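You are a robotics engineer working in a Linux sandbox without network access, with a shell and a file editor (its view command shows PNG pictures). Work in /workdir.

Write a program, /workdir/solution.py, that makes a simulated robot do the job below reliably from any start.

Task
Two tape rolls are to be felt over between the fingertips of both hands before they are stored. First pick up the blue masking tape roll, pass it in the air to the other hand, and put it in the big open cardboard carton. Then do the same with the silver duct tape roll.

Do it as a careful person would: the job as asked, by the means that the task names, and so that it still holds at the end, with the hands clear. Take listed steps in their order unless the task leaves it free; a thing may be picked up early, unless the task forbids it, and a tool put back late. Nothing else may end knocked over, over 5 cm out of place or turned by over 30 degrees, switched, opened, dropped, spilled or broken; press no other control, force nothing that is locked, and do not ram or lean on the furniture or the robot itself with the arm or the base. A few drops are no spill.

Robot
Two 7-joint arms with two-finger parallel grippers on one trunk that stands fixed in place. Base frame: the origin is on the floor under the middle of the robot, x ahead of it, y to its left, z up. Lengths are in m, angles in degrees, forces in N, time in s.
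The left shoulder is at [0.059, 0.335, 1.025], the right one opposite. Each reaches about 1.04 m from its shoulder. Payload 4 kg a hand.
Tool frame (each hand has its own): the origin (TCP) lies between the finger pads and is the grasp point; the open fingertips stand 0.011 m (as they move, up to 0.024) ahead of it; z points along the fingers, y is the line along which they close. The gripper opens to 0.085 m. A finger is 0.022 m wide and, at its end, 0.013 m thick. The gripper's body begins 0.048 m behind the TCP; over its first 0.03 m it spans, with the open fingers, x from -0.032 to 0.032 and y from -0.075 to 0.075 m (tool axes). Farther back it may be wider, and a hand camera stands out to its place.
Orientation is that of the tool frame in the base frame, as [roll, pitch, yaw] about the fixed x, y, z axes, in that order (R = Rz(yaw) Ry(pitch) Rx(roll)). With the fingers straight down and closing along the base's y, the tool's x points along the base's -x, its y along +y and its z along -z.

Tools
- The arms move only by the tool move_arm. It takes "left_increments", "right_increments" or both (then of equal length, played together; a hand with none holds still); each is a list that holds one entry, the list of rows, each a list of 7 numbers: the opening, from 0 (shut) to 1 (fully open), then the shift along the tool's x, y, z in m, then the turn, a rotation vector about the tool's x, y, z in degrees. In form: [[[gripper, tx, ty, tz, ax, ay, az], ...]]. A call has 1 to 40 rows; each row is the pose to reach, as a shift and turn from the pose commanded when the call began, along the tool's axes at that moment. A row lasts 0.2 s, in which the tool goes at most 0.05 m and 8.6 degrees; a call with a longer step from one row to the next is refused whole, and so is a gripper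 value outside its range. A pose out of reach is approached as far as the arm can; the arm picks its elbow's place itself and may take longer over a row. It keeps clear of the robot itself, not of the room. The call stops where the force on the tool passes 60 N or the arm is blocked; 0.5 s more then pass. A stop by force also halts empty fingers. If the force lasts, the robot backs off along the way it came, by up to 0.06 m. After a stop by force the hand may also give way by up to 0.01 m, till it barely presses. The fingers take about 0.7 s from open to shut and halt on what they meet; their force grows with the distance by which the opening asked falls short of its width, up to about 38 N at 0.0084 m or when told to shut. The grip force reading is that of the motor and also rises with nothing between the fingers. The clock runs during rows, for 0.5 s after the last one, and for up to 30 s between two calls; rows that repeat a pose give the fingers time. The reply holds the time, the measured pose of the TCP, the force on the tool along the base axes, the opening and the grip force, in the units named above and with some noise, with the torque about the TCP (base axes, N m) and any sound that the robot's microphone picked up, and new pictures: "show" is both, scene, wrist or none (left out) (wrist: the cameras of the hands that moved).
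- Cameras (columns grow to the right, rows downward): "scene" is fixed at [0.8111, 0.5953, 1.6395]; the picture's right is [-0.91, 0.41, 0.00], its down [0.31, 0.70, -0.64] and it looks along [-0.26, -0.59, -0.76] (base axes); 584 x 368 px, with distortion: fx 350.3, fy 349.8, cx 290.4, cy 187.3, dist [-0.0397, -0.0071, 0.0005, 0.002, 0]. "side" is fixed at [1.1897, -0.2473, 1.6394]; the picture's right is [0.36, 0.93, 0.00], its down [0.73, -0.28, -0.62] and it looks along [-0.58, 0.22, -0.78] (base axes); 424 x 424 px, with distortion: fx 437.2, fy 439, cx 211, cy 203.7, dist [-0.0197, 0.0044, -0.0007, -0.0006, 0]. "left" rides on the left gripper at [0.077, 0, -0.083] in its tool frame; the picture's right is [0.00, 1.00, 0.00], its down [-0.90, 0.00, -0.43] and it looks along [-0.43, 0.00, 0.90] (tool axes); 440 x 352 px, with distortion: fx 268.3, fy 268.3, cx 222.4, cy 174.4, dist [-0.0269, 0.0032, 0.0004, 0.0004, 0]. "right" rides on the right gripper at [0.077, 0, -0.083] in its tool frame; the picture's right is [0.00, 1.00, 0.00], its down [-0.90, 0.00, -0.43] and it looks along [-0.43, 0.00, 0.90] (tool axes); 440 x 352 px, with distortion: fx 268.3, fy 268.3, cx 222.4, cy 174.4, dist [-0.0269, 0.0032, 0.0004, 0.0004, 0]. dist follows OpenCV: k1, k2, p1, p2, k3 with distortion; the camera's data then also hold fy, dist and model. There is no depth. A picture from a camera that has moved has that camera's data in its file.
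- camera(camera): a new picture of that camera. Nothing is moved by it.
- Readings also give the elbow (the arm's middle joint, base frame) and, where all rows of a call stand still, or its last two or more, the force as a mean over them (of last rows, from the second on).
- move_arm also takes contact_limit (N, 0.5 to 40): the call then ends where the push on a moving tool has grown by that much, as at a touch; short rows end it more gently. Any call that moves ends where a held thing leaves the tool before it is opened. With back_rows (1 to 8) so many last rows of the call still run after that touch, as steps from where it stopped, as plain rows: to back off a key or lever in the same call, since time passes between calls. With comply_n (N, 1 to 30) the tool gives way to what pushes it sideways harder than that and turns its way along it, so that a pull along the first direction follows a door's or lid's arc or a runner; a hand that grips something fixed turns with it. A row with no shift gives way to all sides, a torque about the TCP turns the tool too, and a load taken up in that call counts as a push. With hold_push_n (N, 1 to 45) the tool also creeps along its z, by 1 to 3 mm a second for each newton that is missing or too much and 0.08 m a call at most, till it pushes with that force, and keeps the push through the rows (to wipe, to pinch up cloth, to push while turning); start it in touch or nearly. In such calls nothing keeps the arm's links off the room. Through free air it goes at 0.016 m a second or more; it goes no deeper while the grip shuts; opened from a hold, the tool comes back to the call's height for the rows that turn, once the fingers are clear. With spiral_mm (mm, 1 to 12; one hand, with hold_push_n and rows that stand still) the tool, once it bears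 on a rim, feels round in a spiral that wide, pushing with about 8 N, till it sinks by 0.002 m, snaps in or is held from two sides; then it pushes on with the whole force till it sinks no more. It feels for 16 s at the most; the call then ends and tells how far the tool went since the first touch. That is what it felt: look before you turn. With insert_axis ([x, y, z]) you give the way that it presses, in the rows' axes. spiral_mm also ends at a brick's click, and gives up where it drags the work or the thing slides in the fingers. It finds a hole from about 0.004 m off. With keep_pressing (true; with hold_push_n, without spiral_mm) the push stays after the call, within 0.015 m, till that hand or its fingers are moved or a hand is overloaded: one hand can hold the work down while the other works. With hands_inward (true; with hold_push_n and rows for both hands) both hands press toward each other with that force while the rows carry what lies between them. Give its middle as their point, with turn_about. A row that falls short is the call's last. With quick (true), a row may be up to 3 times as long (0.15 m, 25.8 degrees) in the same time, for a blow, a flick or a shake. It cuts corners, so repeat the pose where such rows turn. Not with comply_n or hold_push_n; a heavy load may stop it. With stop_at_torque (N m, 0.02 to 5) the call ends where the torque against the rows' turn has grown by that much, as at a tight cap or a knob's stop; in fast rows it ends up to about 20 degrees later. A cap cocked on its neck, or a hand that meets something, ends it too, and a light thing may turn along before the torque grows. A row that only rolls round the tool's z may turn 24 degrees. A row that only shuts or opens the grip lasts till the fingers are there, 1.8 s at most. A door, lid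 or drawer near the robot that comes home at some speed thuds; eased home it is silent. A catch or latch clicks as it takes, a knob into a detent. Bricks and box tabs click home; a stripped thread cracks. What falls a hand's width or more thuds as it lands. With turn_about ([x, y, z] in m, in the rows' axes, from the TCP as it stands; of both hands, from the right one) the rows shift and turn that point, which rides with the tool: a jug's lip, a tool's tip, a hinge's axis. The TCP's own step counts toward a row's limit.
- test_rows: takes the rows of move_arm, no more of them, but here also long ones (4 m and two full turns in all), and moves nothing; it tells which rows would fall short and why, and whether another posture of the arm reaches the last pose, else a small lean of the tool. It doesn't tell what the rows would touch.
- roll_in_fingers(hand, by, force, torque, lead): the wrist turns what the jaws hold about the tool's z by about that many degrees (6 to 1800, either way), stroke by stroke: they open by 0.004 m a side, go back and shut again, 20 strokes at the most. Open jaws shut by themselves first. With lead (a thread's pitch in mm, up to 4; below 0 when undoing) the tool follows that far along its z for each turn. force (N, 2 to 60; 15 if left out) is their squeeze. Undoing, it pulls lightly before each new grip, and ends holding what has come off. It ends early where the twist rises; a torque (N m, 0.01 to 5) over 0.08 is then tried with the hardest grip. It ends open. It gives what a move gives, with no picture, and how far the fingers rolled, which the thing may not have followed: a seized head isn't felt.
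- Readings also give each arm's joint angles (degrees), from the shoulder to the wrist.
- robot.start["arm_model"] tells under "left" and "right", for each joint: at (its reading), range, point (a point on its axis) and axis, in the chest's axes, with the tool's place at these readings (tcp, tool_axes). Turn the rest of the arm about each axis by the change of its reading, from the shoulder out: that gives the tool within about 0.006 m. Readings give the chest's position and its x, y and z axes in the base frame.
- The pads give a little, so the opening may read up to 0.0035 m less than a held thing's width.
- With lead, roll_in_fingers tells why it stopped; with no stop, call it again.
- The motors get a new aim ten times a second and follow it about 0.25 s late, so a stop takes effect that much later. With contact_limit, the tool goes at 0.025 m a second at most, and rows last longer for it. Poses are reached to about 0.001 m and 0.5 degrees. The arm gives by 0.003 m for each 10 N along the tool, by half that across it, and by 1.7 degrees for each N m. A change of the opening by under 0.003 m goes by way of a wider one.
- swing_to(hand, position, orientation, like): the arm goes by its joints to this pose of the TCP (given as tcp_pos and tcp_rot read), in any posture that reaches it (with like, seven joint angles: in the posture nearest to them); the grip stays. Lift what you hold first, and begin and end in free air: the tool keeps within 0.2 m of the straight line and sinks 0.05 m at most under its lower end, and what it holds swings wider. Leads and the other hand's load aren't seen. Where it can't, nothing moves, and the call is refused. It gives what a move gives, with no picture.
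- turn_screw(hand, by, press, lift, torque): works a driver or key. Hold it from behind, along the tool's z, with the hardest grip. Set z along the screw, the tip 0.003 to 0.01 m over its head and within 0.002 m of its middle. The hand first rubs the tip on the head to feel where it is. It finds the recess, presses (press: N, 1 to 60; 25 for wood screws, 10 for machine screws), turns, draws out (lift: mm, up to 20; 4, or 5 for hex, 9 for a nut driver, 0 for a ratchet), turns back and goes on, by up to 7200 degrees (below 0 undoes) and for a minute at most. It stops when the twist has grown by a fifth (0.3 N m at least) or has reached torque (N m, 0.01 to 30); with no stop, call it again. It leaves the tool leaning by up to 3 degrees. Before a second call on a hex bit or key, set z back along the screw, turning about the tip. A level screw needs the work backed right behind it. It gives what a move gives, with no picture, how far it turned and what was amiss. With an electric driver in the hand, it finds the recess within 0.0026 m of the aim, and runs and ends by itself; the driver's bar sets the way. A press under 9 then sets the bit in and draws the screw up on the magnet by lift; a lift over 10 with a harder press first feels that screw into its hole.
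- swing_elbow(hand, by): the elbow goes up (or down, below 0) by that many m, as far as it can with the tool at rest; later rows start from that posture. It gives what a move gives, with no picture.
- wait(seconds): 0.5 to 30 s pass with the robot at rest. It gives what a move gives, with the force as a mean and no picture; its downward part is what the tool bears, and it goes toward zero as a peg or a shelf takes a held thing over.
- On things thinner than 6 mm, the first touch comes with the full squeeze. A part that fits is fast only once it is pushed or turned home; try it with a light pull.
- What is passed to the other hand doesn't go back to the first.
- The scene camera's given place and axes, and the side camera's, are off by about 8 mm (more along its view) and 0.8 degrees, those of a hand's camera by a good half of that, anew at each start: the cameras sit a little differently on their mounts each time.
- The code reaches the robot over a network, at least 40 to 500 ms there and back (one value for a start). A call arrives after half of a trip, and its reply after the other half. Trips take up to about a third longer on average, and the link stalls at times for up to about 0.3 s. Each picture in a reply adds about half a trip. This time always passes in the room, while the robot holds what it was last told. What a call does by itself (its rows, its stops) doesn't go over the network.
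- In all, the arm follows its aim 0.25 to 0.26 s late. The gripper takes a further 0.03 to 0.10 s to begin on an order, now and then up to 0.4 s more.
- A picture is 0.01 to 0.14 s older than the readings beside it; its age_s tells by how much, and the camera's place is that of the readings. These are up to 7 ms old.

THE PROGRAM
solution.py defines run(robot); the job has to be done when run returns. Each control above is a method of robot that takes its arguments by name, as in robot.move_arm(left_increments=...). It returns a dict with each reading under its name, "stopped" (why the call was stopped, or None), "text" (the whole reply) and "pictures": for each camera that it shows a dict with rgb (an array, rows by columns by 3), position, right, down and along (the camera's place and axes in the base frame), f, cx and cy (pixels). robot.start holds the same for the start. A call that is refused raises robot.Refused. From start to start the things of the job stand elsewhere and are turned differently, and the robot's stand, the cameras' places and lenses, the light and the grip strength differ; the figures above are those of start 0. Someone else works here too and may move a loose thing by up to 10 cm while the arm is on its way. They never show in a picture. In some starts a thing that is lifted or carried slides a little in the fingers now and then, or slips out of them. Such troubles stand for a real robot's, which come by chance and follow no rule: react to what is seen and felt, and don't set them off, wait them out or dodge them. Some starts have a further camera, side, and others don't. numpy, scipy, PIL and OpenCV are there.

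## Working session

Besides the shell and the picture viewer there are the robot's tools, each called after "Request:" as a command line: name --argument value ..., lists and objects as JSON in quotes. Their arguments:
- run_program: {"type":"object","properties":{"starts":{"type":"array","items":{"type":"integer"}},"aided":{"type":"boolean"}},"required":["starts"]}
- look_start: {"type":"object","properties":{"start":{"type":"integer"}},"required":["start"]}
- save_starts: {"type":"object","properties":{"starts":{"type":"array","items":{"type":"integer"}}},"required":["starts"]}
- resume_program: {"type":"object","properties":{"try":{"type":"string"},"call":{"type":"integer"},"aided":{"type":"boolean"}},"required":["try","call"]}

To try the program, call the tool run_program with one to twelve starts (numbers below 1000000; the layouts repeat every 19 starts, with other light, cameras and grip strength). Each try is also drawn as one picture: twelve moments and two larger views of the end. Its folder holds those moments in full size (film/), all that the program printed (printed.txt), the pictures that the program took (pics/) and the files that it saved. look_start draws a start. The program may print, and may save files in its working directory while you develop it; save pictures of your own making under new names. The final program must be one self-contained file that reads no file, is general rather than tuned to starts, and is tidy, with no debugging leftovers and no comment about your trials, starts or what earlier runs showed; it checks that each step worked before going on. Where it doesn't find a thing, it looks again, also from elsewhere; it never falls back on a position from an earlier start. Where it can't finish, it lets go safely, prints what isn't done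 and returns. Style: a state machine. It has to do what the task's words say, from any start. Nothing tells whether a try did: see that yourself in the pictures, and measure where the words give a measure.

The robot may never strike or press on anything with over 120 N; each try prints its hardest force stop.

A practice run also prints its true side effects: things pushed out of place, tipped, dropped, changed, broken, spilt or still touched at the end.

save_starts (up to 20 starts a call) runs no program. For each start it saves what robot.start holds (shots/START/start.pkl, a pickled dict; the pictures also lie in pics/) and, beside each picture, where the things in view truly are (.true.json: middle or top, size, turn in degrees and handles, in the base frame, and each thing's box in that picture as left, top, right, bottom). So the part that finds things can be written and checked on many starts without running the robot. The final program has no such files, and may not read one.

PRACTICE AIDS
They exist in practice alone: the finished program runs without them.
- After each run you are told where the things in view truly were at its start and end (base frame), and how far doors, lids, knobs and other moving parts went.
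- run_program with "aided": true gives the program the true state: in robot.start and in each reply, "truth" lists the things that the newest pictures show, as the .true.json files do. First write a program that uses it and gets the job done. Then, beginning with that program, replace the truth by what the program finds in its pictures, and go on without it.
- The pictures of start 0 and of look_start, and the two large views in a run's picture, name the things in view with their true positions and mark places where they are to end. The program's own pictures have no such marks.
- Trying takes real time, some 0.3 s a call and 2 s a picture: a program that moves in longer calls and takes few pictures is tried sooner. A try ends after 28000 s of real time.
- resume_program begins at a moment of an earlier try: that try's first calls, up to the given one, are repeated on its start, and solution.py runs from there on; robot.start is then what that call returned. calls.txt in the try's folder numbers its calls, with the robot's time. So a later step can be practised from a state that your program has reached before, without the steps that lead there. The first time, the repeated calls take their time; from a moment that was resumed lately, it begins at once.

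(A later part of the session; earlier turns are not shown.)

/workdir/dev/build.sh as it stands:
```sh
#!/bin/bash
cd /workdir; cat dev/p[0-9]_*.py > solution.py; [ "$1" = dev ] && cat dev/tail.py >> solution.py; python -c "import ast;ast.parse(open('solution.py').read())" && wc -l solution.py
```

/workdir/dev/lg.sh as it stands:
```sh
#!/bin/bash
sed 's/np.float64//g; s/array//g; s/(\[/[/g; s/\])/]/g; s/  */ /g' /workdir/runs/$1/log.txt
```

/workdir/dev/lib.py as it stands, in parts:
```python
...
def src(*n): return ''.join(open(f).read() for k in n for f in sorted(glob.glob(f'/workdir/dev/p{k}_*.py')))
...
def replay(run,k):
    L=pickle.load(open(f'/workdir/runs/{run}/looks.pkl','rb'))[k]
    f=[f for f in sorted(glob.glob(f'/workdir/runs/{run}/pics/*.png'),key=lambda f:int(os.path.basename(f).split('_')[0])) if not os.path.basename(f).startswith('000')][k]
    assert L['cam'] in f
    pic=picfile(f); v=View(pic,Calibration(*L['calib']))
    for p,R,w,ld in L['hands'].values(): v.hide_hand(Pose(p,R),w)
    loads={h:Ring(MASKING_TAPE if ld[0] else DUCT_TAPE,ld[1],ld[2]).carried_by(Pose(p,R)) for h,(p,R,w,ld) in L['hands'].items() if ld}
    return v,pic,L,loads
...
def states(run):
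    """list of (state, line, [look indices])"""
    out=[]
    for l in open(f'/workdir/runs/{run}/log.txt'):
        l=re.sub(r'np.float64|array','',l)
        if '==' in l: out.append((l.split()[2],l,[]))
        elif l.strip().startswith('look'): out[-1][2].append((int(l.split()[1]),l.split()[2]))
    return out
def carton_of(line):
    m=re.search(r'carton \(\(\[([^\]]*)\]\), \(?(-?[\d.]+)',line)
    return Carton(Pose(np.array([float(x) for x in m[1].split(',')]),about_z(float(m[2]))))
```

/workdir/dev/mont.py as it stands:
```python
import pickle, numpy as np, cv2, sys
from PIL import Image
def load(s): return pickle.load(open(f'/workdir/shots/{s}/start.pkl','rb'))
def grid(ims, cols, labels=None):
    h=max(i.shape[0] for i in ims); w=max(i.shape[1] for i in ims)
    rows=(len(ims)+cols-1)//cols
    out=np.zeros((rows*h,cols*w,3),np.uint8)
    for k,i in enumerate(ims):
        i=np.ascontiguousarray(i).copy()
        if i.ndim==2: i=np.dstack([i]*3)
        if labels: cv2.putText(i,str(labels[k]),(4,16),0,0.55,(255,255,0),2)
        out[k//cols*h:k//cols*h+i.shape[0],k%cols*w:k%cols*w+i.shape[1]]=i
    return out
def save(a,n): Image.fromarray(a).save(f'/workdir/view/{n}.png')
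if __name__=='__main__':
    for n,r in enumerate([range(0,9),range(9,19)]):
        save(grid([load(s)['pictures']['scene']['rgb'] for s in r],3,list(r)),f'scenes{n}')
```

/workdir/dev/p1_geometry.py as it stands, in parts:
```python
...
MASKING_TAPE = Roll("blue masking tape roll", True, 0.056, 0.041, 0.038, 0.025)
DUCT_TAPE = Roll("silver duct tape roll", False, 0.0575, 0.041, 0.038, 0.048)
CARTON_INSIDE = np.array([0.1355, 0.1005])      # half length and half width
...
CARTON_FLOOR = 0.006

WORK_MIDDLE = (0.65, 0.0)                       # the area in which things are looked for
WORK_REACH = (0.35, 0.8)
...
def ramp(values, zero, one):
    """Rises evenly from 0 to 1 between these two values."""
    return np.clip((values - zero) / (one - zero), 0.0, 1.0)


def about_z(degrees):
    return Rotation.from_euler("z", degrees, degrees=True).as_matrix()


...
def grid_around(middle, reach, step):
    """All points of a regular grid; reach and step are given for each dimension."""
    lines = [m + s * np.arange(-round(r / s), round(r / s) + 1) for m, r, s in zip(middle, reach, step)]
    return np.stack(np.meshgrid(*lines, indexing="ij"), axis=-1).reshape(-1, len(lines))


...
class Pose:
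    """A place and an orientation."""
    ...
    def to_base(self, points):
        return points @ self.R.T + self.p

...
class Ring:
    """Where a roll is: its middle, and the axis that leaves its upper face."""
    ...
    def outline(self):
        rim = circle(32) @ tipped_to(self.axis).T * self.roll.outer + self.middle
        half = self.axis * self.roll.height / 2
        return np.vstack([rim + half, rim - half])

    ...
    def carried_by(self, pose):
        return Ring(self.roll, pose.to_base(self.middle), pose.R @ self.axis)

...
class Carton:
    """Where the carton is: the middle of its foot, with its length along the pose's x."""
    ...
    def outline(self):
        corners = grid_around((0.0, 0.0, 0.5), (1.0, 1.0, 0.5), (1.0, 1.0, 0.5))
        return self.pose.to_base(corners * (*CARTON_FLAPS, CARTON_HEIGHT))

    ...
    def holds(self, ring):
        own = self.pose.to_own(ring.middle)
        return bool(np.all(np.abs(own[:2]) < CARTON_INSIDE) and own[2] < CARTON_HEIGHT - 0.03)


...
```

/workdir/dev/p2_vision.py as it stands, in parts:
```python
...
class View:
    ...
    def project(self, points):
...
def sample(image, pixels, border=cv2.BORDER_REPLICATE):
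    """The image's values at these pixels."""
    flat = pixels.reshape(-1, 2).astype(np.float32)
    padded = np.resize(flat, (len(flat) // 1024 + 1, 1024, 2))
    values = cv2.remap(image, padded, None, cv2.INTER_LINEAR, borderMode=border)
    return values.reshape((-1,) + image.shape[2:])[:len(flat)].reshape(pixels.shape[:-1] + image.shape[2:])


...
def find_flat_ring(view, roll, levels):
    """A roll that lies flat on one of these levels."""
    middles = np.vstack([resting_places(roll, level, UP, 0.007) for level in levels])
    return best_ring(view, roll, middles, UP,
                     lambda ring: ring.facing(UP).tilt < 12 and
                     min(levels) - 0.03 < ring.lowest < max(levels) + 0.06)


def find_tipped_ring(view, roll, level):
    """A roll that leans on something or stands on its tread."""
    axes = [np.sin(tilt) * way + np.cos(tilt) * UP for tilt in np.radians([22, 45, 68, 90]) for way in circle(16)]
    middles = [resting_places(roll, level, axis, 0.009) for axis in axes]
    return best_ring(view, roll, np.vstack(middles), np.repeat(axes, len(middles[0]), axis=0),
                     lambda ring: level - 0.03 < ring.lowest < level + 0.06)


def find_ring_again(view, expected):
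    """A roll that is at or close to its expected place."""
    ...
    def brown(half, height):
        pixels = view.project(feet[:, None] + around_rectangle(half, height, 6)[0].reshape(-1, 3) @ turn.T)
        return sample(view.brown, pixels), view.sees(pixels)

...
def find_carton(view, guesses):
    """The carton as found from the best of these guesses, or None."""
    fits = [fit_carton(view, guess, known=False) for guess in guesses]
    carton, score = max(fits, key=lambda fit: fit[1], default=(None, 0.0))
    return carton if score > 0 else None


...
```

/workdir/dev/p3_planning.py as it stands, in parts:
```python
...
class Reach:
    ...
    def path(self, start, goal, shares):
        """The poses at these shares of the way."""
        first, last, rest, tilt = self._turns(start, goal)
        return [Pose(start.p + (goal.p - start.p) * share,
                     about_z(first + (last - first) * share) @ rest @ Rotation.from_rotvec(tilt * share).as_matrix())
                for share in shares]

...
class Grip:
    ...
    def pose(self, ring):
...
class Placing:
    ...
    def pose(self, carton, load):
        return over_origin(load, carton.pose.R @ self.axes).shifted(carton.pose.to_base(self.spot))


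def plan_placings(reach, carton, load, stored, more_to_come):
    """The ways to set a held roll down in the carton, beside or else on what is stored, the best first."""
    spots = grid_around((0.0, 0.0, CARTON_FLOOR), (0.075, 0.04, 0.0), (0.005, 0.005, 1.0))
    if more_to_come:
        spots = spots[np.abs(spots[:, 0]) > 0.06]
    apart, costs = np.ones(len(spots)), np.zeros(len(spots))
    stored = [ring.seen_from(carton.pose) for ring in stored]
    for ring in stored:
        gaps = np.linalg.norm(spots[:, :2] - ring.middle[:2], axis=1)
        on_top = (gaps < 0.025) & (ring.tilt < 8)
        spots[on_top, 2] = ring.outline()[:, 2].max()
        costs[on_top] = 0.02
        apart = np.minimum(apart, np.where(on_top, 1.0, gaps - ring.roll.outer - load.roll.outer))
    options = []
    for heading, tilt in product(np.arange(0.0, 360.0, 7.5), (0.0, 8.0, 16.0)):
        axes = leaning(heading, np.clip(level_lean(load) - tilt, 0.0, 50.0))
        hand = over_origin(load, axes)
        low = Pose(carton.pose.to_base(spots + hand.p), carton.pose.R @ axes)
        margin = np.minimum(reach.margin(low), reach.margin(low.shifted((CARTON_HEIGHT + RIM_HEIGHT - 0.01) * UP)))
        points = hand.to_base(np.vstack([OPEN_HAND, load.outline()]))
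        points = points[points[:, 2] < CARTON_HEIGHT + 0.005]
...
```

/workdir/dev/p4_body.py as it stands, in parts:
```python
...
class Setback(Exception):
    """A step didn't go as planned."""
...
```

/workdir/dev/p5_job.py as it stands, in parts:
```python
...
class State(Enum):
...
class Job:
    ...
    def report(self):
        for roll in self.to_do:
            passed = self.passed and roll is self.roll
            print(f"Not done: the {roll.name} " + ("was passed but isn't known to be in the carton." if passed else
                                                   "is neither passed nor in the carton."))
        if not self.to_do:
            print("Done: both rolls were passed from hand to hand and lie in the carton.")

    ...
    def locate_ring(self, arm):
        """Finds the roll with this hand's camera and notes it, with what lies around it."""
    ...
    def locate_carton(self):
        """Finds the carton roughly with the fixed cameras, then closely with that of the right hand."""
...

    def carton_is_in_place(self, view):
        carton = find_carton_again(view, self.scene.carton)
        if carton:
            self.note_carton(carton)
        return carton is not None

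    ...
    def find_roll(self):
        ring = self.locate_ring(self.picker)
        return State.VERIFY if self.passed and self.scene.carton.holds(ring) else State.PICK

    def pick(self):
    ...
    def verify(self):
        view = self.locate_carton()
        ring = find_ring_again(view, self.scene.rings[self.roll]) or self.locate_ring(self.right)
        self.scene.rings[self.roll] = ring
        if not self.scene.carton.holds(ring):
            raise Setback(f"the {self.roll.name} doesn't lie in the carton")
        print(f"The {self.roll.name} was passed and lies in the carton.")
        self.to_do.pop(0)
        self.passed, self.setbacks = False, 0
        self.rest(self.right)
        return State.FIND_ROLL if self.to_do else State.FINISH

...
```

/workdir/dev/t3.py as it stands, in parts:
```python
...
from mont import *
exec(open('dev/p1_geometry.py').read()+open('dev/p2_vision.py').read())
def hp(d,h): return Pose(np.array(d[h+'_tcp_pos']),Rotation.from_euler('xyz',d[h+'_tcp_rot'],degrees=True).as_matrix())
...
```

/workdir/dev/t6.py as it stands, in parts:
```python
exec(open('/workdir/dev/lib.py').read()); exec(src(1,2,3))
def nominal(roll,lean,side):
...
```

View /workdir/view/a.png

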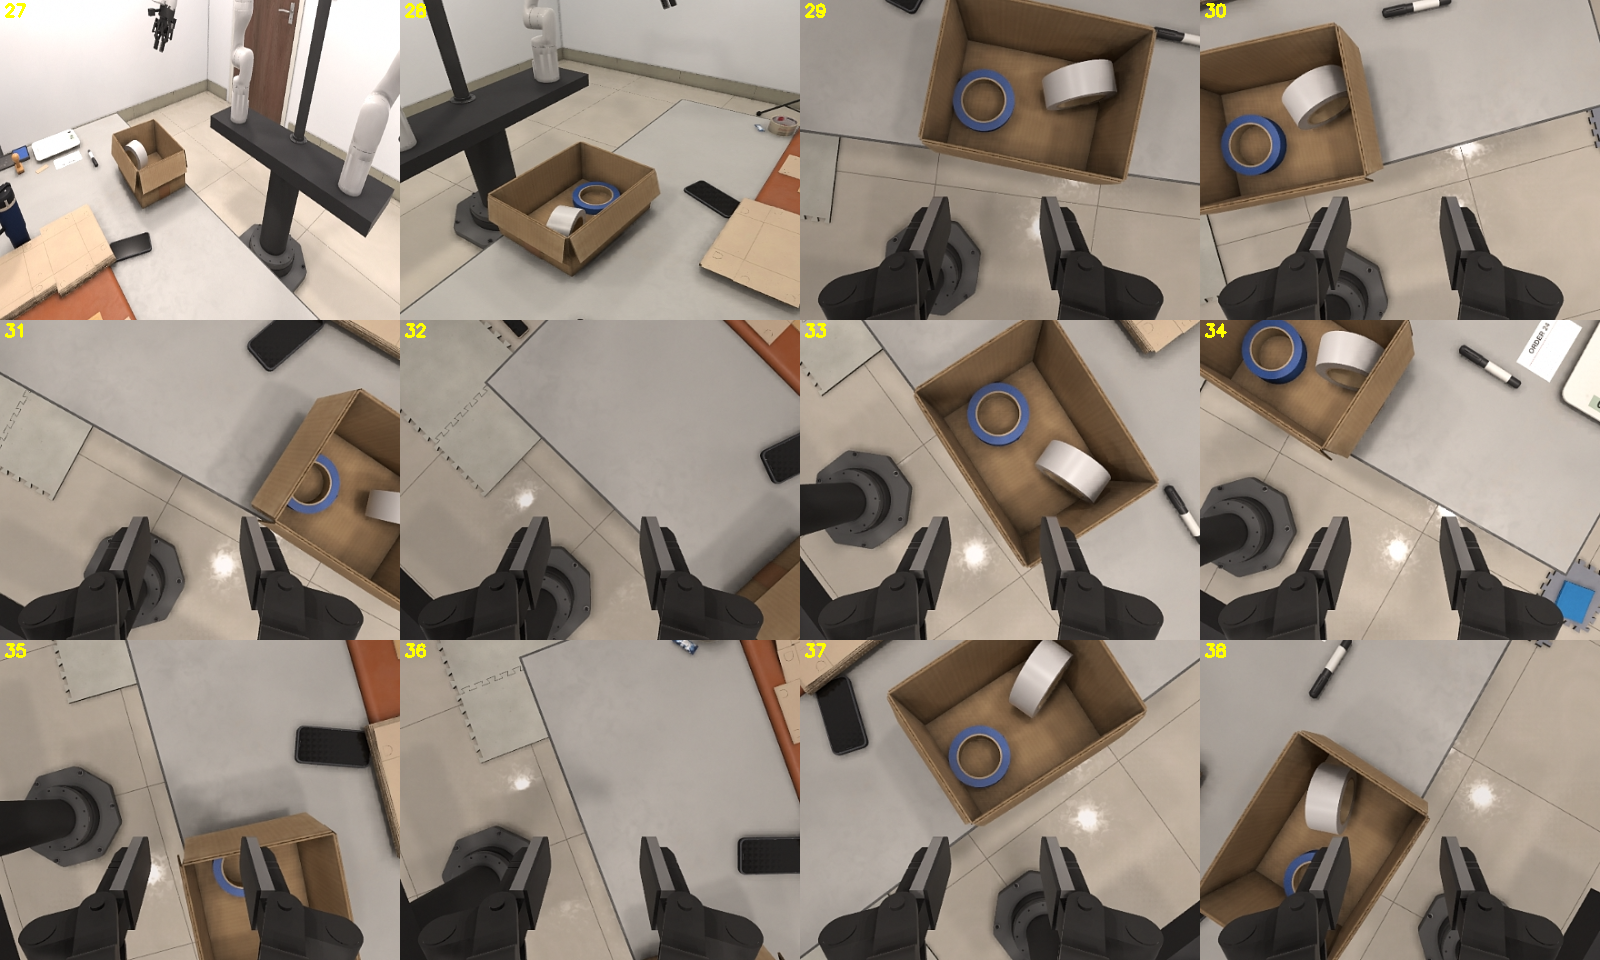

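```bash
cd /workdir; python - <<'E'
f='dev/p2_vision.py'; s=open(f).read()
s+='''

def find_upright_ring(view, roll, carton):
    """A roll that stands on its tread in the carton, judged by the patch of its colour amid the brown."""
    colour = view.blue if roll.blue else ramp(view.warmth, 0.3, 0.2) * (1.0 - view.blue)
    colour = cv2.morphologyEx(colour * view.clear, cv2.MORPH_OPEN, np.ones((5, 5)))
    step = 0.003
    spots = grid_around((0.0, 0.0, CARTON_FLOOR + roll.outer), (*CARTON_INSIDE, 0.0), (step, step, 1.0))
    patch = spots[sample(colour, view.project(carton.pose.to_base(spots))) > 0.5]
    if len(patch) * step ** 2 < roll.outer * roll.height:
        return None
    narrowest = np.linalg.eigh(np.cov(patch[:, :2].T))[1][:, 0]
    return Ring(roll, patch.mean(axis=0), np.append(narrowest, 0.0)).carried_by(carton.pose)


def find_ring_in_carton(view, roll, carton):
    """A roll that is in the carton, whichever way up, or None."""
    ring = (find_flat_ring(view, roll, [carton.floor, carton.floor + MASKING_TAPE.height]) or
            find_tipped_ring(view, roll, carton.floor) or find_upright_ring(view, roll, carton))
    return ring if ring and carton.holds(ring) else None
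'''
open(f,'w').write(s)
f='dev/p5_job.py'; s=open(f).read()
s=s.replace('''    def carton_is_in_place(self, view):''','''    def ring_is_in_carton(self):
        """Looks into the carton, and notes the roll if it is there."""
        ring = find_ring_in_carton(self.locate_carton(), self.roll, self.scene.carton)
        if ring:
            self.scene.rings[self.roll] = ring
        return ring is not None

    def carton_is_in_place(self, view):''')
s=s.replace('''        ring = self.locate_ring(self.picker)
        return State.VERIFY if self.passed and self.scene.carton.holds(ring) else State.PICK
''','''        if self.passed and self.ring_is_in_carton():
            return State.VERIFY
        self.locate_ring(self.picker)
        return State.PICK
''')
s=s.replace('''        view = self.locate_carton()
        ring = find_ring_again(view, self.scene.rings[self.roll]) or self.locate_ring(self.right)
        self.scene.rings[self.roll] = ring
        if not self.scene.carton.holds(ring):
            raise Setback(f"the {self.roll.name} doesn't lie in the carton")
''','''        if not self.ring_is_in_carton():
            raise Setback(f"the {self.roll.name} isn't seen in the carton")
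''')
s=s.replace('''        ring = find_ring_in_carton(self.locate_carton(), self.roll, self.scene.carton)
''','''        view = self.locate_carton()
        ring = find_ring_in_carton(view, self.roll, self.scene.carton)
''')
s=s.replace("was passed and lies in the carton","was passed and is in the carton").replace("and lie in the carton","and are in the carton")
open(f,'w').write(s)
f='dev/p3_planning.py'; s=open(f).read()
s=s.replace('''        gaps = np.linalg.norm(spots[:, :2] - ring.middle[:2], axis=1)
        on_top = (gaps < 0.025) & (ring.tilt < 8)
''','''        on_top = (np.linalg.norm(spots[:, :2] - ring.middle[:2], axis=1) < 0.025) & (ring.tilt < 12)
        gaps = cKDTree(ring.outline()[:, :2]).query(spots[:, :2])[0] - load.roll.outer
''').replace("np.where(on_top, 1.0, gaps - ring.roll.outer - load.roll.outer)","np.where(on_top, 1.0, gaps)")
open(f,'w').write(s)
f='dev/p1_geometry.py'; s=open(f).read()
s=s.replace("WORK_MIDDLE = (0.65, 0.0)                       #","WORK_MIDDLE = (0.7, 0.0)                        #")
open(f,'w').write(s)
E
cat > /tmp/a.py <<'E'
exec(open('dev/lib.py').read()); exec(src(1,2,3))
run='011_start40'; c0=Carton(Pose(np.array([.678,-.299,.71]),about_z(86)))
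for n in (29,33,37):
    v,pic,L,_=replay(run,n); c=find_carton(v,[c0]); t=time.time(); r=find_ring_in_carton(v,DUCT_TAPE,c); print(n,r.middle.round(3),r.axis.round(2),time.time()-t, find_ring_in_carton(v,MASKING_TAPE,c).middle.round(3))
# false positives: views of the carton w/o the roll in it
for run in sorted(os.path.basename(r) for r in glob.glob('runs/011_*')):
    S=states(run); o=[]
    for st,l,looks in S:
        if st in('survey','verify'):
            n=[k for k,c in looks if c=='right'][-1]; v,pic,L,_=replay(run,n); c=find_carton(v,[carton_of(S[2][1])])
            for roll in (MASKING_TAPE,DUCT_TAPE):
                r=find_ring_in_carton(v,roll,c); u=find_upright_ring(v,roll,c); o.append(f"{st[0]}:{roll.name[0]}={'-' if r is None else round(r.tilt)}/{'U' if u else '-'}")
    print(run,*o)
E
python /tmp/a.py
```

```text
29 [ 0.718 -0.377  0.776] [0.91 0.41 0.  ] 2.254887580871582 [ 0.673 -0.219  0.733]
33 [ 0.716 -0.375  0.776] [0.93 0.37 0.  ] 2.3337912559509277 [ 0.673 -0.218  0.733]
37 [ 0.717 -0.381  0.778] [0.89 0.45 0.  ] 2.2607622146606445 [ 0.674 -0.221  0.728]
011_start35 s:b=-/- s:s=-/- v:b=11/U v:s=-/- v:b=9/U v:s=1/U
011_start37 s:b=-/- s:s=-/- v:b=9/U v:s=-/- v:b=10/U v:s=13/U
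011_start38 s:b=-/- s:s=-/- v:b=5/U v:s=-/- v:b=9/U v:s=9/U
011_start39 s:b=-/- s:s=-/- v:b=4/U v:s=-/- v:b=3/U v:s=5/U
011_start40 s:b=-/- s:s=-/- v:b=4/U v:s=-/-
011_start43 s:b=-/- s:s=-/- v:b=9/U v:s=-/- v:b=11/U v:s=7/U
```

```bash
cd /workdir; sed -i 's/(ring.tilt < 12)/(ring.tilt < 15)/' dev/p3_planning.py; sed -i 's/ring.facing(UP).tilt < 12 and/ring.facing(UP).tilt < 15 and/' dev/p2_vision.py; dev/build.sh dev
```

```text
1540 solution.py
```

Request:
run_program --starts '[100,101,102,103,104,105,106,107,108,109,110,111]'

```text
start 100: the program ran to its end; ended at 228 s after 106 calls; force stops 0; side effects: none; picture: runs/012_start100/film.png
truly, at the start (base frame, m): masking tape middle [0.618, 0.064, 0.722], turned 144.0 degrees; carton top [0.598, -0.182, 0.716], turned -172.0 degrees; duct tape middle [0.686, 0.366, 0.734], turned -68.0 degrees
truly, at the end (base frame, m): masking tape middle [0.662, -0.156, 0.728], turned -10.0 degrees; carton top [0.598, -0.182, 0.716], turned -172.0 degrees; duct tape middle [0.544, -0.222, 0.74], turned 71.0 degrees
truly, parts that move: left front corner flap tab turns from 0 (shut) to 60 (open) degrees: -0 at the start, -0 to -0 on the way, -0 at the end; left front corner flap turns from 0 (shut) to 90 (open) degrees: 3.6 at the start, 3.6 to 3.6 on the way, 3.6 at the end; left front corner flap turns from 0 (shut) to 90 (open) degrees: 1.1 at the start, 1.1 to 1.1 on the way, 1.1 at the end; front wall turns from 0 (shut) to 90 (open) degrees: 0 at the start, 0 to 0 on the way, 0 at the end; left side wall front tab turns from 0 (shut) to 60 (open) degrees: -0 at the start, -0 to -0 on the way, -0 at the end; left side wall front tab turns from 0 (shut) to 60 (open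) degrees: -0 at the start, -0 to -0 on the way, -0 at the end; right front corner flap tab turns from 0 (shut) to 60 (open) degrees: 0.1 at the start, 0.1 to 0.1 on the way, 0.1 at the end; left front corner flap tab turns from 0 (shut) to 60 (open) degrees: -0 at the start, -0 to -0 on the way, -0 at the end
LOWER: the roll has shifted in the fingers
The blue masking tape roll was passed and is in the carton.
The silver duct tape roll was passed and is in the carton.
Done: both rolls were passed from hand to hand and are in the carton.

start 101: the program ran to its end; ended at 215 s after 96 calls; force stops 0; side effects: none; picture: runs/012_start101/film.png
truly, at the start (base frame, m): masking tape middle [0.684, -0.032, 0.722], turned 101.0 degrees; carton top [0.642, -0.35, 0.716], turned -175.0 degrees; duct tape middle [0.741, 0.255, 0.734], turned 128.0 degrees
truly, at the end (base frame, m): masking tape middle [0.704, -0.337, 0.728], turned -60.0 degrees; carton top [0.642, -0.35, 0.716], turned -175.0 degrees; duct tape middle [0.581, -0.33, 0.74], turned 59.0 degrees; open cardboard box middle [0.64, -0.348, 0.785], turned -175.0 degrees
truly, parts that move: left front corner flap tab turns from 0 (shut) to 60 (open) degrees: -0 at the start, -0 to -0 on the way, -0 at the end; left front corner flap turns from 0 (shut) to 90 (open) degrees: 3.6 at the start, 3.6 to 3.6 on the way, 3.6 at the end; left front corner flap turns from 0 (shut) to 90 (open) degrees: 1.1 at the start, 1.1 to 1.1 on the way, 1.1 at the end; front wall turns from 0 (shut) to 90 (open) degrees: 0 at the start, 0 to 0 on the way, 0 at the end; left side wall front tab turns from 0 (shut) to 60 (open) degrees: -0 at the start, -0 to -0 on the way, -0 at the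 end; left side wall front tab turns from 0 (shut) to 60 (open) degrees: -0 at the start, -0 to -0 on the way, -0 at the end; right front corner flap tab turns from 0 (shut) to 60 (open) degrees: 0.1 at the start, 0.1 to 0.1 on the way, 0.1 at the end; right front corner flap turns from 0 (shut) to 90 (open) degrees: 0 at the start, 0 to 0 on the way, 0 at the end
The blue masking tape roll was passed and is in the carton.
The silver duct tape roll was passed and is in the carton.
Done: both rolls were passed from hand to hand and are in the carton.

start 102: the program ran to its end; ended at 228 s after 97 calls; force stops 0; side effects: none; picture: runs/012_start102/film.png
truly, at the start (base frame, m): masking tape middle [0.716, -0.004, 0.722], turned -42.0 degrees; carton top [0.668, -0.398, 0.716], turned 95.0 degrees; duct tape middle [0.786, 0.283, 0.734], turned 35.0 degrees
truly, at the end (base frame, m): masking tape middle [0.658, -0.463, 0.728], turned 133.0 degrees; carton top [0.668, -0.398, 0.716], turned 95.0 degrees; duct tape middle [0.689, -0.336, 0.74], turned -59.0 degrees; open cardboard box middle [0.671, -0.396, 0.785], turned 95.0 degrees
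truly, parts that move: left front corner flap tab turns from 0 (shut) to 60 (open) degrees: -0 at the start, -0 to -0 on the way, -0 at the end; left front corner flap turns from 0 (shut) to 90 (open) degrees: 3.6 at the start, 3.6 to 3.6 on the way, 3.6 at the end; left front corner flap turns from 0 (shut) to 90 (open) degrees: 1.1 at the start, 1.1 to 1.1 on the way, 1.1 at the end; left side wall front tab turns from 0 (shut) to 60 (open) degrees: -0 at the start, -0 to -0 on the way, -0 at the end; left side wall front tab turns from 0 (shut) to 60 (open) degrees: -0 at the start, -0 to -0 on the way, -0 at the end; front wall turns from 0 (shut) to 90 (open) degrees: 0 at the start, 0 to 0 on the way, 0 at the end; left side wall turns from 0 (shut) to 90 (open) degrees: 2.2 at the start, 2.2 to 2.2 on the way, 2.2 at the end; left front corner flap tab turns from 0 (shut) to 60 (open) degrees: 0 at the start, 0 to 0 on the way, 0 at the end
The blue masking tape roll was passed and is in the carton.
The silver duct tape roll was passed and is in the carton.
Done: both rolls were passed from hand to hand and are in the carton.

start 103: the program ran to its end; ended at 235 s after 108 calls; force stops 0; side effects: none; picture: runs/012_start103/film.png
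truly, at the start (base frame, m): masking tape middle [0.694, 0.085, 0.722], turned 99.0 degrees; carton top [0.67, -0.293, 0.716], turned -164.0 degrees; duct tape middle [0.72, 0.3, 0.734], turned -90.0 degrees; open cardboard box middle [0.667, -0.291, 0.785], turned -164.0 degrees
truly, at the end (base frame, m): masking tape middle [0.734, -0.276, 0.728], turned -34.0 degrees; carton top [0.67, -0.293, 0.716], turned -164.0 degrees; duct tape middle [0.617, -0.343, 0.74], turned 48.0 degrees
truly, parts that move: left front corner flap tab turns from 0 (shut) to 60 (open) degrees: -0 at the start, -0 to -0 on the way, -0 at the end; left front corner flap turns from 0 (shut) to 90 (open) degrees: 3.6 at the start, 3.6 to 3.6 on the way, 3.6 at the end; left front corner flap turns from 0 (shut) to 90 (open) degrees: 1.1 at the start, 1.1 to 1.1 on the way, 1.1 at the end; left side wall front tab turns from 0 (shut) to 60 (open) degrees: -0 at the start, -0 to -0 on the way, -0 at the end; left side wall rear tab turns from 0 (shut) to 60 (open) degrees: -0 at the start, -0 to -0 on the way, -0 at the end; left side wall turns from 0 (shut) to 90 (open) degrees: 2.2 at the start, 2.2 to 2.5 on the way, 2.5 at the end; left side wall front tab turns from 0 (shut) to 60 (open) degrees: -0 at the start, -0 to -0 on the way, -0 at the end; front wall turns from 0 (shut) to 90 (open) degrees: 0 at the start, 0 to 0 on the way, 0 at the end
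PICK: the blue masking tape roll isn't seen where it was
The blue masking tape roll was passed and is in the carton.
The silver duct tape roll was passed and is in the carton.
Done: both rolls were passed from hand to hand and are in the carton.

start 104: the program ran to its end; ended at 222 s after 95 calls; force stops 0; side effects: none; picture: runs/012_start104/film.png
truly, at the start (base frame, m): masking tape middle [0.713, 0.175, 0.722], turned -3.0 degrees; carton top [0.72, -0.23, 0.716], turned -90.0 degrees; duct tape middle [0.762, 0.368, 0.734], turned 20.0 degrees
truly, at the end (base frame, m): masking tape middle [0.709, -0.167, 0.728], turned -81.0 degrees; carton top [0.72, -0.23, 0.716], turned -90.0 degrees; duct tape middle [0.746, -0.291, 0.74], turned -144.0 degrees
truly, parts that move: left front corner flap tab turns from 0 (shut) to 60 (open) degrees: -0 at the start, -0 to -0 on the way, -0 at the end; left front corner flap turns from 0 (shut) to 90 (open) degrees: 1.1 at the start, 1.1 to 1.1 on the way, 1.1 at the end; left front corner flap turns from 0 (shut) to 90 (open) degrees: 3.6 at the start, 3.6 to 3.6 on the way, 3.6 at the end; left side wall turns from 0 (shut) to 90 (open) degrees: 2.2 at the start, 2.2 to 2.2 on the way, 2.2 at the end; left front corner flap tab turns from 0 (shut) to 60 (open) degrees: -0 at the start, -0 to -0 on the way, -0 at the end; left side wall front tab turns from 0 (shut) to 60 (open) degrees: -0 at the start, -0 to -0 on the way, -0 at the end; front wall turns from 0 (shut) to 90 (open) degrees: 0 at the start, 0 to 0 on the way, 0 at the end; left front corner flap tab turns from 0 (shut) to 60 (open) degrees: 0 at the start, 0 to 0 on the way, 0 at the end
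The blue masking tape roll was passed and is in the carton.
The silver duct tape roll was passed and is in the carton.
Done: both rolls were passed from hand to hand and are in the carton.

start 105: the program ran to its end; ended at 224 s after 102 calls; force stops 0; side effects: none; picture: runs/012_start105/film.png
truly, at the start (base frame, m): masking tape middle [0.669, 0.023, 0.722], turned -31.0 degrees; carton top [0.67, -0.33, 0.716], turned -90.0 degrees; duct tape middle [0.735, 0.231, 0.734], turned 65.0 degrees; open cardboard box middle [0.667, -0.332, 0.785], turned -90.0 degrees
truly, at the end (base frame, m): masking tape middle [0.666, -0.264, 0.728], turned -109.0 degrees; carton top [0.67, -0.33, 0.716], turned -90.0 degrees; duct tape middle [0.696, -0.387, 0.74], turned -88.0 degrees
truly, parts that move: left front corner flap tab turns from 0 (shut) to 60 (open) degrees: -0 at the start, -0 to -0 on the way, -0 at the end; left front corner flap turns from 0 (shut) to 90 (open) degrees: 3.6 at the start, 3.6 to 3.6 on the way, 3.6 at the end; left front corner flap turns from 0 (shut) to 90 (open) degrees: 1.1 at the start, 1.1 to 1.1 on the way, 1.1 at the end; left side wall front tab turns from 0 (shut) to 60 (open) degrees: -0 at the start, -0 to -0 on the way, -0 at the end; front wall turns from 0 (shut) to 90 (open) degrees: 0 at the start, 0 to 0 on the way, 0 at the end; left side wall front tab turns from 0 (shut) to 60 (open) degrees: -0 at the start, -0 to -0 on the way, -0 at the end; left side wall rear tab turns from 0 (shut) to 60 (open) degrees: -0 at the start, -0 to -0 on the way, -0 at the end; left side wall turns from 0 (shut) to 90 (open) degrees: 2.2 at the start, 2.2 to 2.2 on the way, 2.2 at the end
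The blue masking tape roll was passed and is in the carton.
LOWER: the roll has shifted in the fingers
The silver duct tape roll was passed and is in the carton.
Done: both rolls were passed from hand to hand and are in the carton.

start 106: the program ran to its end; ended at 244 s after 105 calls; force stops 0; side effects: none; picture: runs/012_start106/film.png
truly, at the start (base frame, m): masking tape middle [0.63, 0.011, 0.722], turned 92.0 degrees; carton top [0.595, -0.209, 0.716], turned -5.0 degrees; duct tape middle [0.689, 0.286, 0.734], turned -37.0 degrees
truly, at the end (base frame, m): masking tape middle [0.53, -0.229, 0.728], turned 115.0 degrees; duct tape middle [0.656, -0.198, 0.74], turned -123.0 degrees
truly, parts that move: left front corner flap tab turns from 0 (shut) to 60 (open) degrees: -0 at the start, -0 to -0 on the way, -0 at the end; left front corner flap turns from 0 (shut) to 90 (open) degrees: 3.6 at the start, 3.6 to 3.6 on the way, 3.6 at the end; left front corner flap turns from 0 (shut) to 90 (open) degrees: 1.1 at the start, 1.1 to 1.1 on the way, 1.1 at the end; front wall turns from 0 (shut) to 90 (open) degrees: 0 at the start, 0 to 0 on the way, 0 at the end; left side wall front tab turns from 0 (shut) to 60 (open) degrees: -0 at the start, -0 to -0 on the way, -0 at the end; left side wall front tab turns from 0 (shut) to 60 (open) degrees: -0 at the start, -0 to -0 on the way, -0 at the end; right front corner flap tab turns from 0 (shut) to 60 (open) degrees: 0.1 at the start, 0.1 to 0.1 on the way, 0.1 at the end; left side wall turns from 0 (shut) to 90 (open) degrees: 2.2 at the start, 2.2 to 2.2 on the way, 2.2 at the end
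PICK: the blue masking tape roll isn't seen where it was
The blue masking tape roll was passed and is in the carton.
The silver duct tape roll was passed and is in the carton.
Done: both rolls were passed from hand to hand and are in the carton.

start 107: the program ran to its end; ended at 274 s after 119 calls; force stops 0; side effects: none; picture: runs/012_start107/film.png
truly, at the start (base frame, m): masking tape middle [0.692, 0.2, 0.722], turned 105.0 degrees; carton top [0.67, -0.23, 0.716], turned -90.0 degrees; duct tape middle [0.719, 0.428, 0.734], turned 77.0 degrees
truly, at the end (base frame, m): masking tape middle [0.694, -0.164, 0.728], turned 111.0 degrees; carton top [0.67, -0.23, 0.716], turned -90.0 degrees; duct tape middle [0.661, -0.291, 0.74], turned -107.0 degrees
truly, parts that move: left side wall front tab turns from 0 (shut) to 60 (open) degrees: -0 at the start, -0 to -0 on the way, -0 at the end; left side wall turns from 0 (shut) to 90 (open) degrees: 2.2 at the start, 2.2 to 2.2 on the way, 2.2 at the end; left back corner flap turns from 0 (shut) to 90 (open) degrees: 0.1 at the start, 0.1 to 0.1 on the way, 0.1 at the end; left back corner flap tab turns from 0 (shut) to 60 (open) degrees: -0 at the start, -0 to -0 on the way, -0 at the end; left lid side flap turns from 0 (shut) to 90 (open) degrees: -0 at the start, -0 to -0 on the way, -0 at the end; left front corner flap tab turns from 0 (shut) to 60 (open) degrees: 0 at the start, 0 to 0 on the way, 0 at the end; left front corner flap turns from 0 (shut) to 90 (open) degrees: 1.1 at the start, 1.1 to 1.1 on the way, 1.1 at the end; left front corner flap tab turns from 0 (shut) to 60 (open) degrees: -0 at the start, -0 to -0 on the way, -0 at the end
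PICK: the roll slipped out of the left hand
LOWER: the roll has shifted in the fingers
The blue masking tape roll was passed and is in the carton.
The silver duct tape roll was passed and is in the carton.
Done: both rolls were passed from hand to hand and are in the carton.

start 108: the program ran to its end; ended at 211 s after 96 calls; force stops 0; side effects: none; picture: runs/012_start108/film.png
truly, at the start (base frame, m): masking tape middle [0.715, 0.038, 0.722], turned 137.0 degrees; carton top [0.699, -0.228, 0.716], turned -5.0 degrees; duct tape middle [0.776, 0.319, 0.734], turned -161.0 degrees; open cardboard box middle [0.701, -0.231, 0.785], turned -5.0 degrees
truly, at the end (base frame, m): masking tape middle [0.764, -0.237, 0.728], turned 50.0 degrees; carton top [0.699, -0.228, 0.716], turned -5.0 degrees; duct tape middle [0.637, -0.193, 0.74], turned 151.0 degrees
truly, parts that move: left front corner flap tab turns from 0 (shut) to 60 (open) degrees: -0 at the start, -0 to -0 on the way, -0 at the end; left front corner flap turns from 0 (shut) to 90 (open) degrees: 1.1 at the start, 1.1 to 1.1 on the way, 1.1 at the end; left front corner flap turns from 0 (shut) to 90 (open) degrees: 3.6 at the start, 3.6 to 3.6 on the way, 3.6 at the end; left side wall turns from 0 (shut) to 90 (open) degrees: 2.2 at the start, 2.2 to 2.5 on the way, 2.5 at the end; left side wall front tab turns from 0 (shut) to 60 (open) degrees: -0 at the start, -0 to -0 on the way, -0 at the end; left front corner flap tab turns from 0 (shut) to 60 (open) degrees: 0 at the start, 0 to 0 on the way, 0 at the end; front wall turns from 0 (shut) to 90 (open) degrees: 0 at the start, 0 to 0 on the way, 0 at the end; left front corner flap turns from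 0 (shut) to 90 (open) degrees: 178.2 at the start, 178.2 to 178.2 on the way, 178.2 at the end
The blue masking tape roll was passed and is in the carton.
The silver duct tape roll was passed and is in the carton.
Done: both rolls were passed from hand to hand and are in the carton.

start 109: the program ran to its end; ended at 248 s after 96 calls; force stops 0; side effects: none; picture: runs/012_start109/film.png
truly, at the start (base frame, m): masking tape middle [0.731, 0.05, 0.722], turned -68.0 degrees; carton top [0.738, -0.239, 0.716], turned 176.0 degrees; duct tape middle [0.774, 0.28, 0.734], turned 173.0 degrees
truly, at the end (base frame, m): masking tape middle [0.805, -0.218, 0.728], turned 117.0 degrees; carton top [0.738, -0.239, 0.716], turned 176.0 degrees; duct tape middle [0.682, -0.207, 0.74], turned 106.0 degrees
truly, parts that move: left front corner flap tab turns from 0 (shut) to 60 (open) degrees: -0 at the start, -0 to -0 on the way, -0 at the end; left front corner flap turns from 0 (shut) to 90 (open) degrees: 3.6 at the start, 3.6 to 3.6 on the way, 3.6 at the end; left front corner flap turns from 0 (shut) to 90 (open) degrees: 1.1 at the start, 1.1 to 1.1 on the way, 1.1 at the end; left side wall front tab turns from 0 (shut) to 60 (open) degrees: -0 at the start, -0 to -0 on the way, -0 at the end; front wall turns from 0 (shut) to 90 (open) degrees: 0 at the start, 0 to 0 on the way, 0 at the end; front wall turns from 0 (shut) to 90 (open) degrees: 0 at the start, 0 to 0 on the way, 0 at the end; left side wall front tab turns from 0 (shut) to 60 (open) degrees: -0 at the start, -0 to -0 on the way, -0 at the end; left side wall turns from 0 (shut) to 90 (open) degrees: 2.2 at the start, 2.2 to 2.5 on the way, 2.5 at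 the end
The blue masking tape roll was passed and is in the carton.
The silver duct tape roll was passed and is in the carton.
Done: both rolls were passed from hand to hand and are in the carton.

start 110: the program ran to its end; ended at 219 s after 96 calls; force stops 0; side effects: none; picture: runs/012_start110/film.png
truly, at the start (base frame, m): masking tape middle [0.619, 0.14, 0.722], turned -14.0 degrees; carton top [0.647, -0.243, 0.716], turned -5.0 degrees; duct tape middle [0.663, 0.38, 0.734], turned 25.0 degrees; open cardboard box middle [0.649, -0.246, 0.785], turned -5.0 degrees
truly, at the end (base frame, m): masking tape middle [0.713, -0.23, 0.728], turned 169.0 degrees; carton top [0.647, -0.243, 0.716], turned -5.0 degrees; duct tape middle [0.587, -0.241, 0.74], turned 15.0 degrees
truly, parts that move: left side wall front tab turns from 0 (shut) to 60 (open) degrees: -0 at the start, -0 to -0 on the way, -0 at the end; left side wall rear tab turns from 0 (shut) to 60 (open) degrees: -0 at the start, -0 to -0 on the way, -0 at the end; left front corner flap tab turns from 0 (shut) to 60 (open) degrees: -0 at the start, -0 to -0 on the way, -0 at the end; left side wall turns from 0 (shut) to 90 (open) degrees: 2.2 at the start, 2.2 to 2.2 on the way, 2.2 at the end; left front corner flap turns from 0 (shut) to 90 (open) degrees: 1.1 at the start, 1.1 to 1.1 on the way, 1.1 at the end; left front corner flap turns from 0 (shut) to 90 (open) degrees: 3.6 at the start, 3.6 to 3.6 on the way, 3.6 at the end; left side wall front tab turns from 0 (shut) to 60 (open) degrees: -0 at the start, -0 to -0 on the way, -0 at the end; left front corner flap tab turns from 0 (shut) to 60 (open) degrees: -0 at the start, -0 to -0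 on the way, -0 at the end
The blue masking tape roll was passed and is in the carton.
The silver duct tape roll was passed and is in the carton.
Done: both rolls were passed from hand to hand and are in the carton.

start 111: the program ran to its end; ended at 97 s after 50 calls; force stops 0; side effects: none; picture: runs/012_start111/film.png
truly, at the start (base frame, m): masking tape middle [0.678, 0.234, 0.722], turned -48.0 degrees; carton top [0.615, -0.239, 0.716], turned -91.0 degrees; duct tape middle [0.701, 0.418, 0.734], turned -111.0 degrees
truly, at the end (base frame, m): masking tape middle [0.678, 0.234, 0.722], turned -48.0 degrees; carton top [0.615, -0.239, 0.716], turned -91.0 degrees; duct tape middle [0.701, 0.418, 0.734], turned -111.0 degrees
PREPARE: the left arm fell short of its aim
PREPARE: the left arm fell short of its aim
PREPARE: the left arm fell short of its aim
PREPARE: the left arm fell short of its aim
PREPARE: the left arm fell short of its aim
PREPARE: the left arm fell short of its aim
PREPARE: the left arm fell short of its aim
PREPARE: the left arm fell short of its aim
PREPARE: the left arm fell short of its aim
PREPARE: the left arm fell short of its aim
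PREPARE: the left arm fell short of its aim
PREPARE: the left arm fell short of its aim
PREPARE: the left arm fell short of its aim
FINISH: the left arm fell short of its aim
FINISH: the left arm fell short of its aim
FINISH: the left arm fell short of its aim
FINISH: the left arm fell short of its aim
FINISH: the left arm fell short of its aim
FINISH: the left arm fell short of its aim
FINISH: the left arm fell short of its aim
FINISH: the left arm fell short of its aim
FINISH: the left arm fell short of its aim
FINISH: the left arm fell short of its aim
FINISH: the left arm fell short of its aim
FINISH: the left arm fell short of its aim
Not done: the blue masking tape roll is neither passed nor in the carton.
Not done: the silver duct tape roll is neither passed nor in the carton.
```

```bash
cd /workdir; dev/lg.sh 012_start111 | sed 's/ loads.*//' | head -14 | cut -c1-200; head -c 1500 runs/012_start111/calls.txt; for r in runs/01[12]_*; do echo -n "$(basename $r): "; dev/lg.sh $(basename $r) | awk '/== survey/{exit} /j=/{match($0,/(left|right)/); h=substr($0,RSTART,1); match($0,/j=\[[^]]*\]/); a[h]=substr($0,RSTART,RLENGTH)} END{print a["l"], a["r"]}'; done
```

```text
t=0.0 == prepare L=[0.436 0.324 1.084] w=0.0850 R=[ 0.365 -0.091 1.156] w=0.0853
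 t=5.8 move left [0.4379, 0.4052, 1.0868] w=0.085 F=[-0.7, -0.2, -0.2] j=[32, 49, 110, 85, -48, 117, -176] 
 t=7.1 move left [0.4363, 0.4081, 1.0851] w=0.085 F=[-0.3, 0.4, 0.0] j=[31, 49, 111, 86, -48, 117, -175] 
t=7.1 == recover L=[0.436 0.408 1.085] w=0.0850 R=[ 0.365 -0.091 1.156] w=0.0853
 t=8.8 wait right [0.3649, -0.0912, 1.156] w=0.0853 F=[0.4, -0.1, -0.3] j=[38, 10, 0, 75, 0, 95, 142] 
t=8.8 == prepare L=[0.436 0.408 1.085] w=0.0850 R=[ 0.365 -0.091 1.156] w=0.0853
 t=11.5 move left [0.435, 0.412, 1.0835] w=0.085 F=[-0.1, -0.3, 0.3] j=[31, 49, 111, 86, -48, 117, -176] 
t=11.5 == recover L=[0.435 0.412 1.084] w=0.0850 R=[ 0.365 -0.091 1.156] w=0.0853
 t=13.2 wait right [0.3649, -0.0912, 1.156] w=0.0853 F=[-0.3, -0.2, -0.2] j=[38, 10, 0, 75, 0, 95, 142] 
t=13.2 == prepare L=[0.435 0.412 1.084] w=0.0850 R=[ 0.365 -0.091 1.156] w=0.0853
 t=16.0 move left [0.4335, 0.4135, 1.0827] w=0.085 F=[0.2, -0.1, 0.4] j=[31, 49, 111, 86, -48, 117, -176] 
t=16.0 == recover L=[0.434 0.414 1.083] w=0.0850 R=[ 0.365 -0.091 1.156] w=0.0853
 t=17.7 wait right [0.3649, -0.0912, 1.156] w=0.0853 F=[-0.3, -0.4, 0.8] j=[38, 10, 0, 75, 0, 95, 142] 
t=17.7 == prepare L=[0.434 0.413 1.083] w=0.0850 R=[ 0.365 -0.091 1.156] w=0.0853
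1 5.8 s move_arm
2 7.1 s move_arm
3 8.8 s wait
4 11.5 s move_arm
5 13.2 s wait
6 16.0 s move_arm
7 17.7 s wait
8 20.3 s move_arm
9 22.0 s wait
10 24.8 s move_arm
11 26.5 s wait
12 29.6 s move_arm
13 31.3 s wait
14 34.0 s move_arm
15 35.7 s wait
16 38.5 s move_arm
17 40.2 s wait
18 43.0 s move_arm
19 44.7 s wait
20 47.3 s move_arm
21 49.0 s wait
22 51.6 s move_arm
23 53.4 s wait
24 56.2 s move_arm
25 58.0 s wait
26 60.8 s move_arm
27 62.5 s wait
28 63.8 s move_arm
29 65.5 s wait
30 66.8 s move_arm
31 68.5 s wait
32 69.9 s move_arm
33 71.6 s wait
34 72.9 s move_arm
35 74.6 s wait
36 75.9 s move_arm
37 77.6 s wait
38 79.0 s move_arm
39 80.7 s wait
40 82.1 s move_arm
41 83.8 s wait
42 85.2 s move_arm
43 86.8 s wait
44 88.2 s move_arm
45 89.9 s wait
46 91.2 s move_arm
47 92.9 s wait
48 94.2 s move_arm
49 96.0 s wait
50 97.3 s move_arm
011_start35: j=[-77, 6, -38, 98, -14, 59, 46] j=[-6, 4, 40, 100, -23, 61, 53]
011_start37: j=[-40, 4, 3, 99, -19, 60, 49] j=[-36, 4, 7, 99, -20, 60, 50]
011_start38: j=[-13, 4, 31, 100, -22, 60, 52] j=[-38, 4, 5, 99, -20, 60, 50]
011_start39: j=[-37, 4, 6, 98, -20, 60, 50] j=[-56, 4, -15, 98, -18, 60, 48]
011_start40: j=[-37, 4, 6, 99, -20, 60, 50] j=[-64, 5, -23, 98, -17, 59, 48]
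011_start43: j=[-26, 4, 17, 99, -20, 60, 50] j=[-39, 4, 4, 99, -20, 60, 50]
012_start100: j=[-61, 4, -20, 99, -17, 59, 47] j=[-10, 4, 35, 99, -23, 61, 53]
012_start101: j=[-34, 4, 9, 99, -20, 60, 50] j=[-36, 4, 7, 99, -20, 60, 50]
012_start102: j=[-8, 4, 37, 99, -23, 61, 53] j=[-17, 4, 27, 99, -22, 60, 52]
012_start103: j=[-40, 4, 3, 99, -20, 60, 50] j=[-52, 4, -10, 99, -19, 60, 49]
012_start104: j=[-30, 4, 14, 99, -21, 60, 51] j=[-34, 4, 9, 99, -20, 60, 50]
012_start105: j=[-40, 4, 2, 99, -19, 60, 49] j=[-56, 4, -14, 98, -18, 59, 49]
012_start106: j=[-42, 4, 1, 99, -20, 60, 50] j=[-7, 4, 38, 99, -23, 61, 54]
012_start107: j=[-23, 3, 19, 100, -20, 59, 50] j=[-6, 4, 40, 100, -23, 61, 53]
012_start108: j=[-26, 4, 17, 99, -21, 60, 51] j=[-58, 4, -17, 99, -18, 59, 48]
012_start109: j=[-34, 4, 9, 99, -20, 60, 50] j=[-38, 4, 5, 99, -20, 60, 50]
012_start110: j=[-86, 7, -48, 98, -12, 59, 43] j=[-34, 4, 9, 99, -20, 60, 51]
012_start111: j=[24, 54, 119, 97, -52, 118, -176] j=[38, 10, 0, 75, 0, 95, 142]
```

Request:
save_starts --starts '[111]'

```text
shots/111: start.pkl, pics/000_scene.true.json, pics/000_right.true.json, pics/000_left.true.json, pics/000_side.true.json
```

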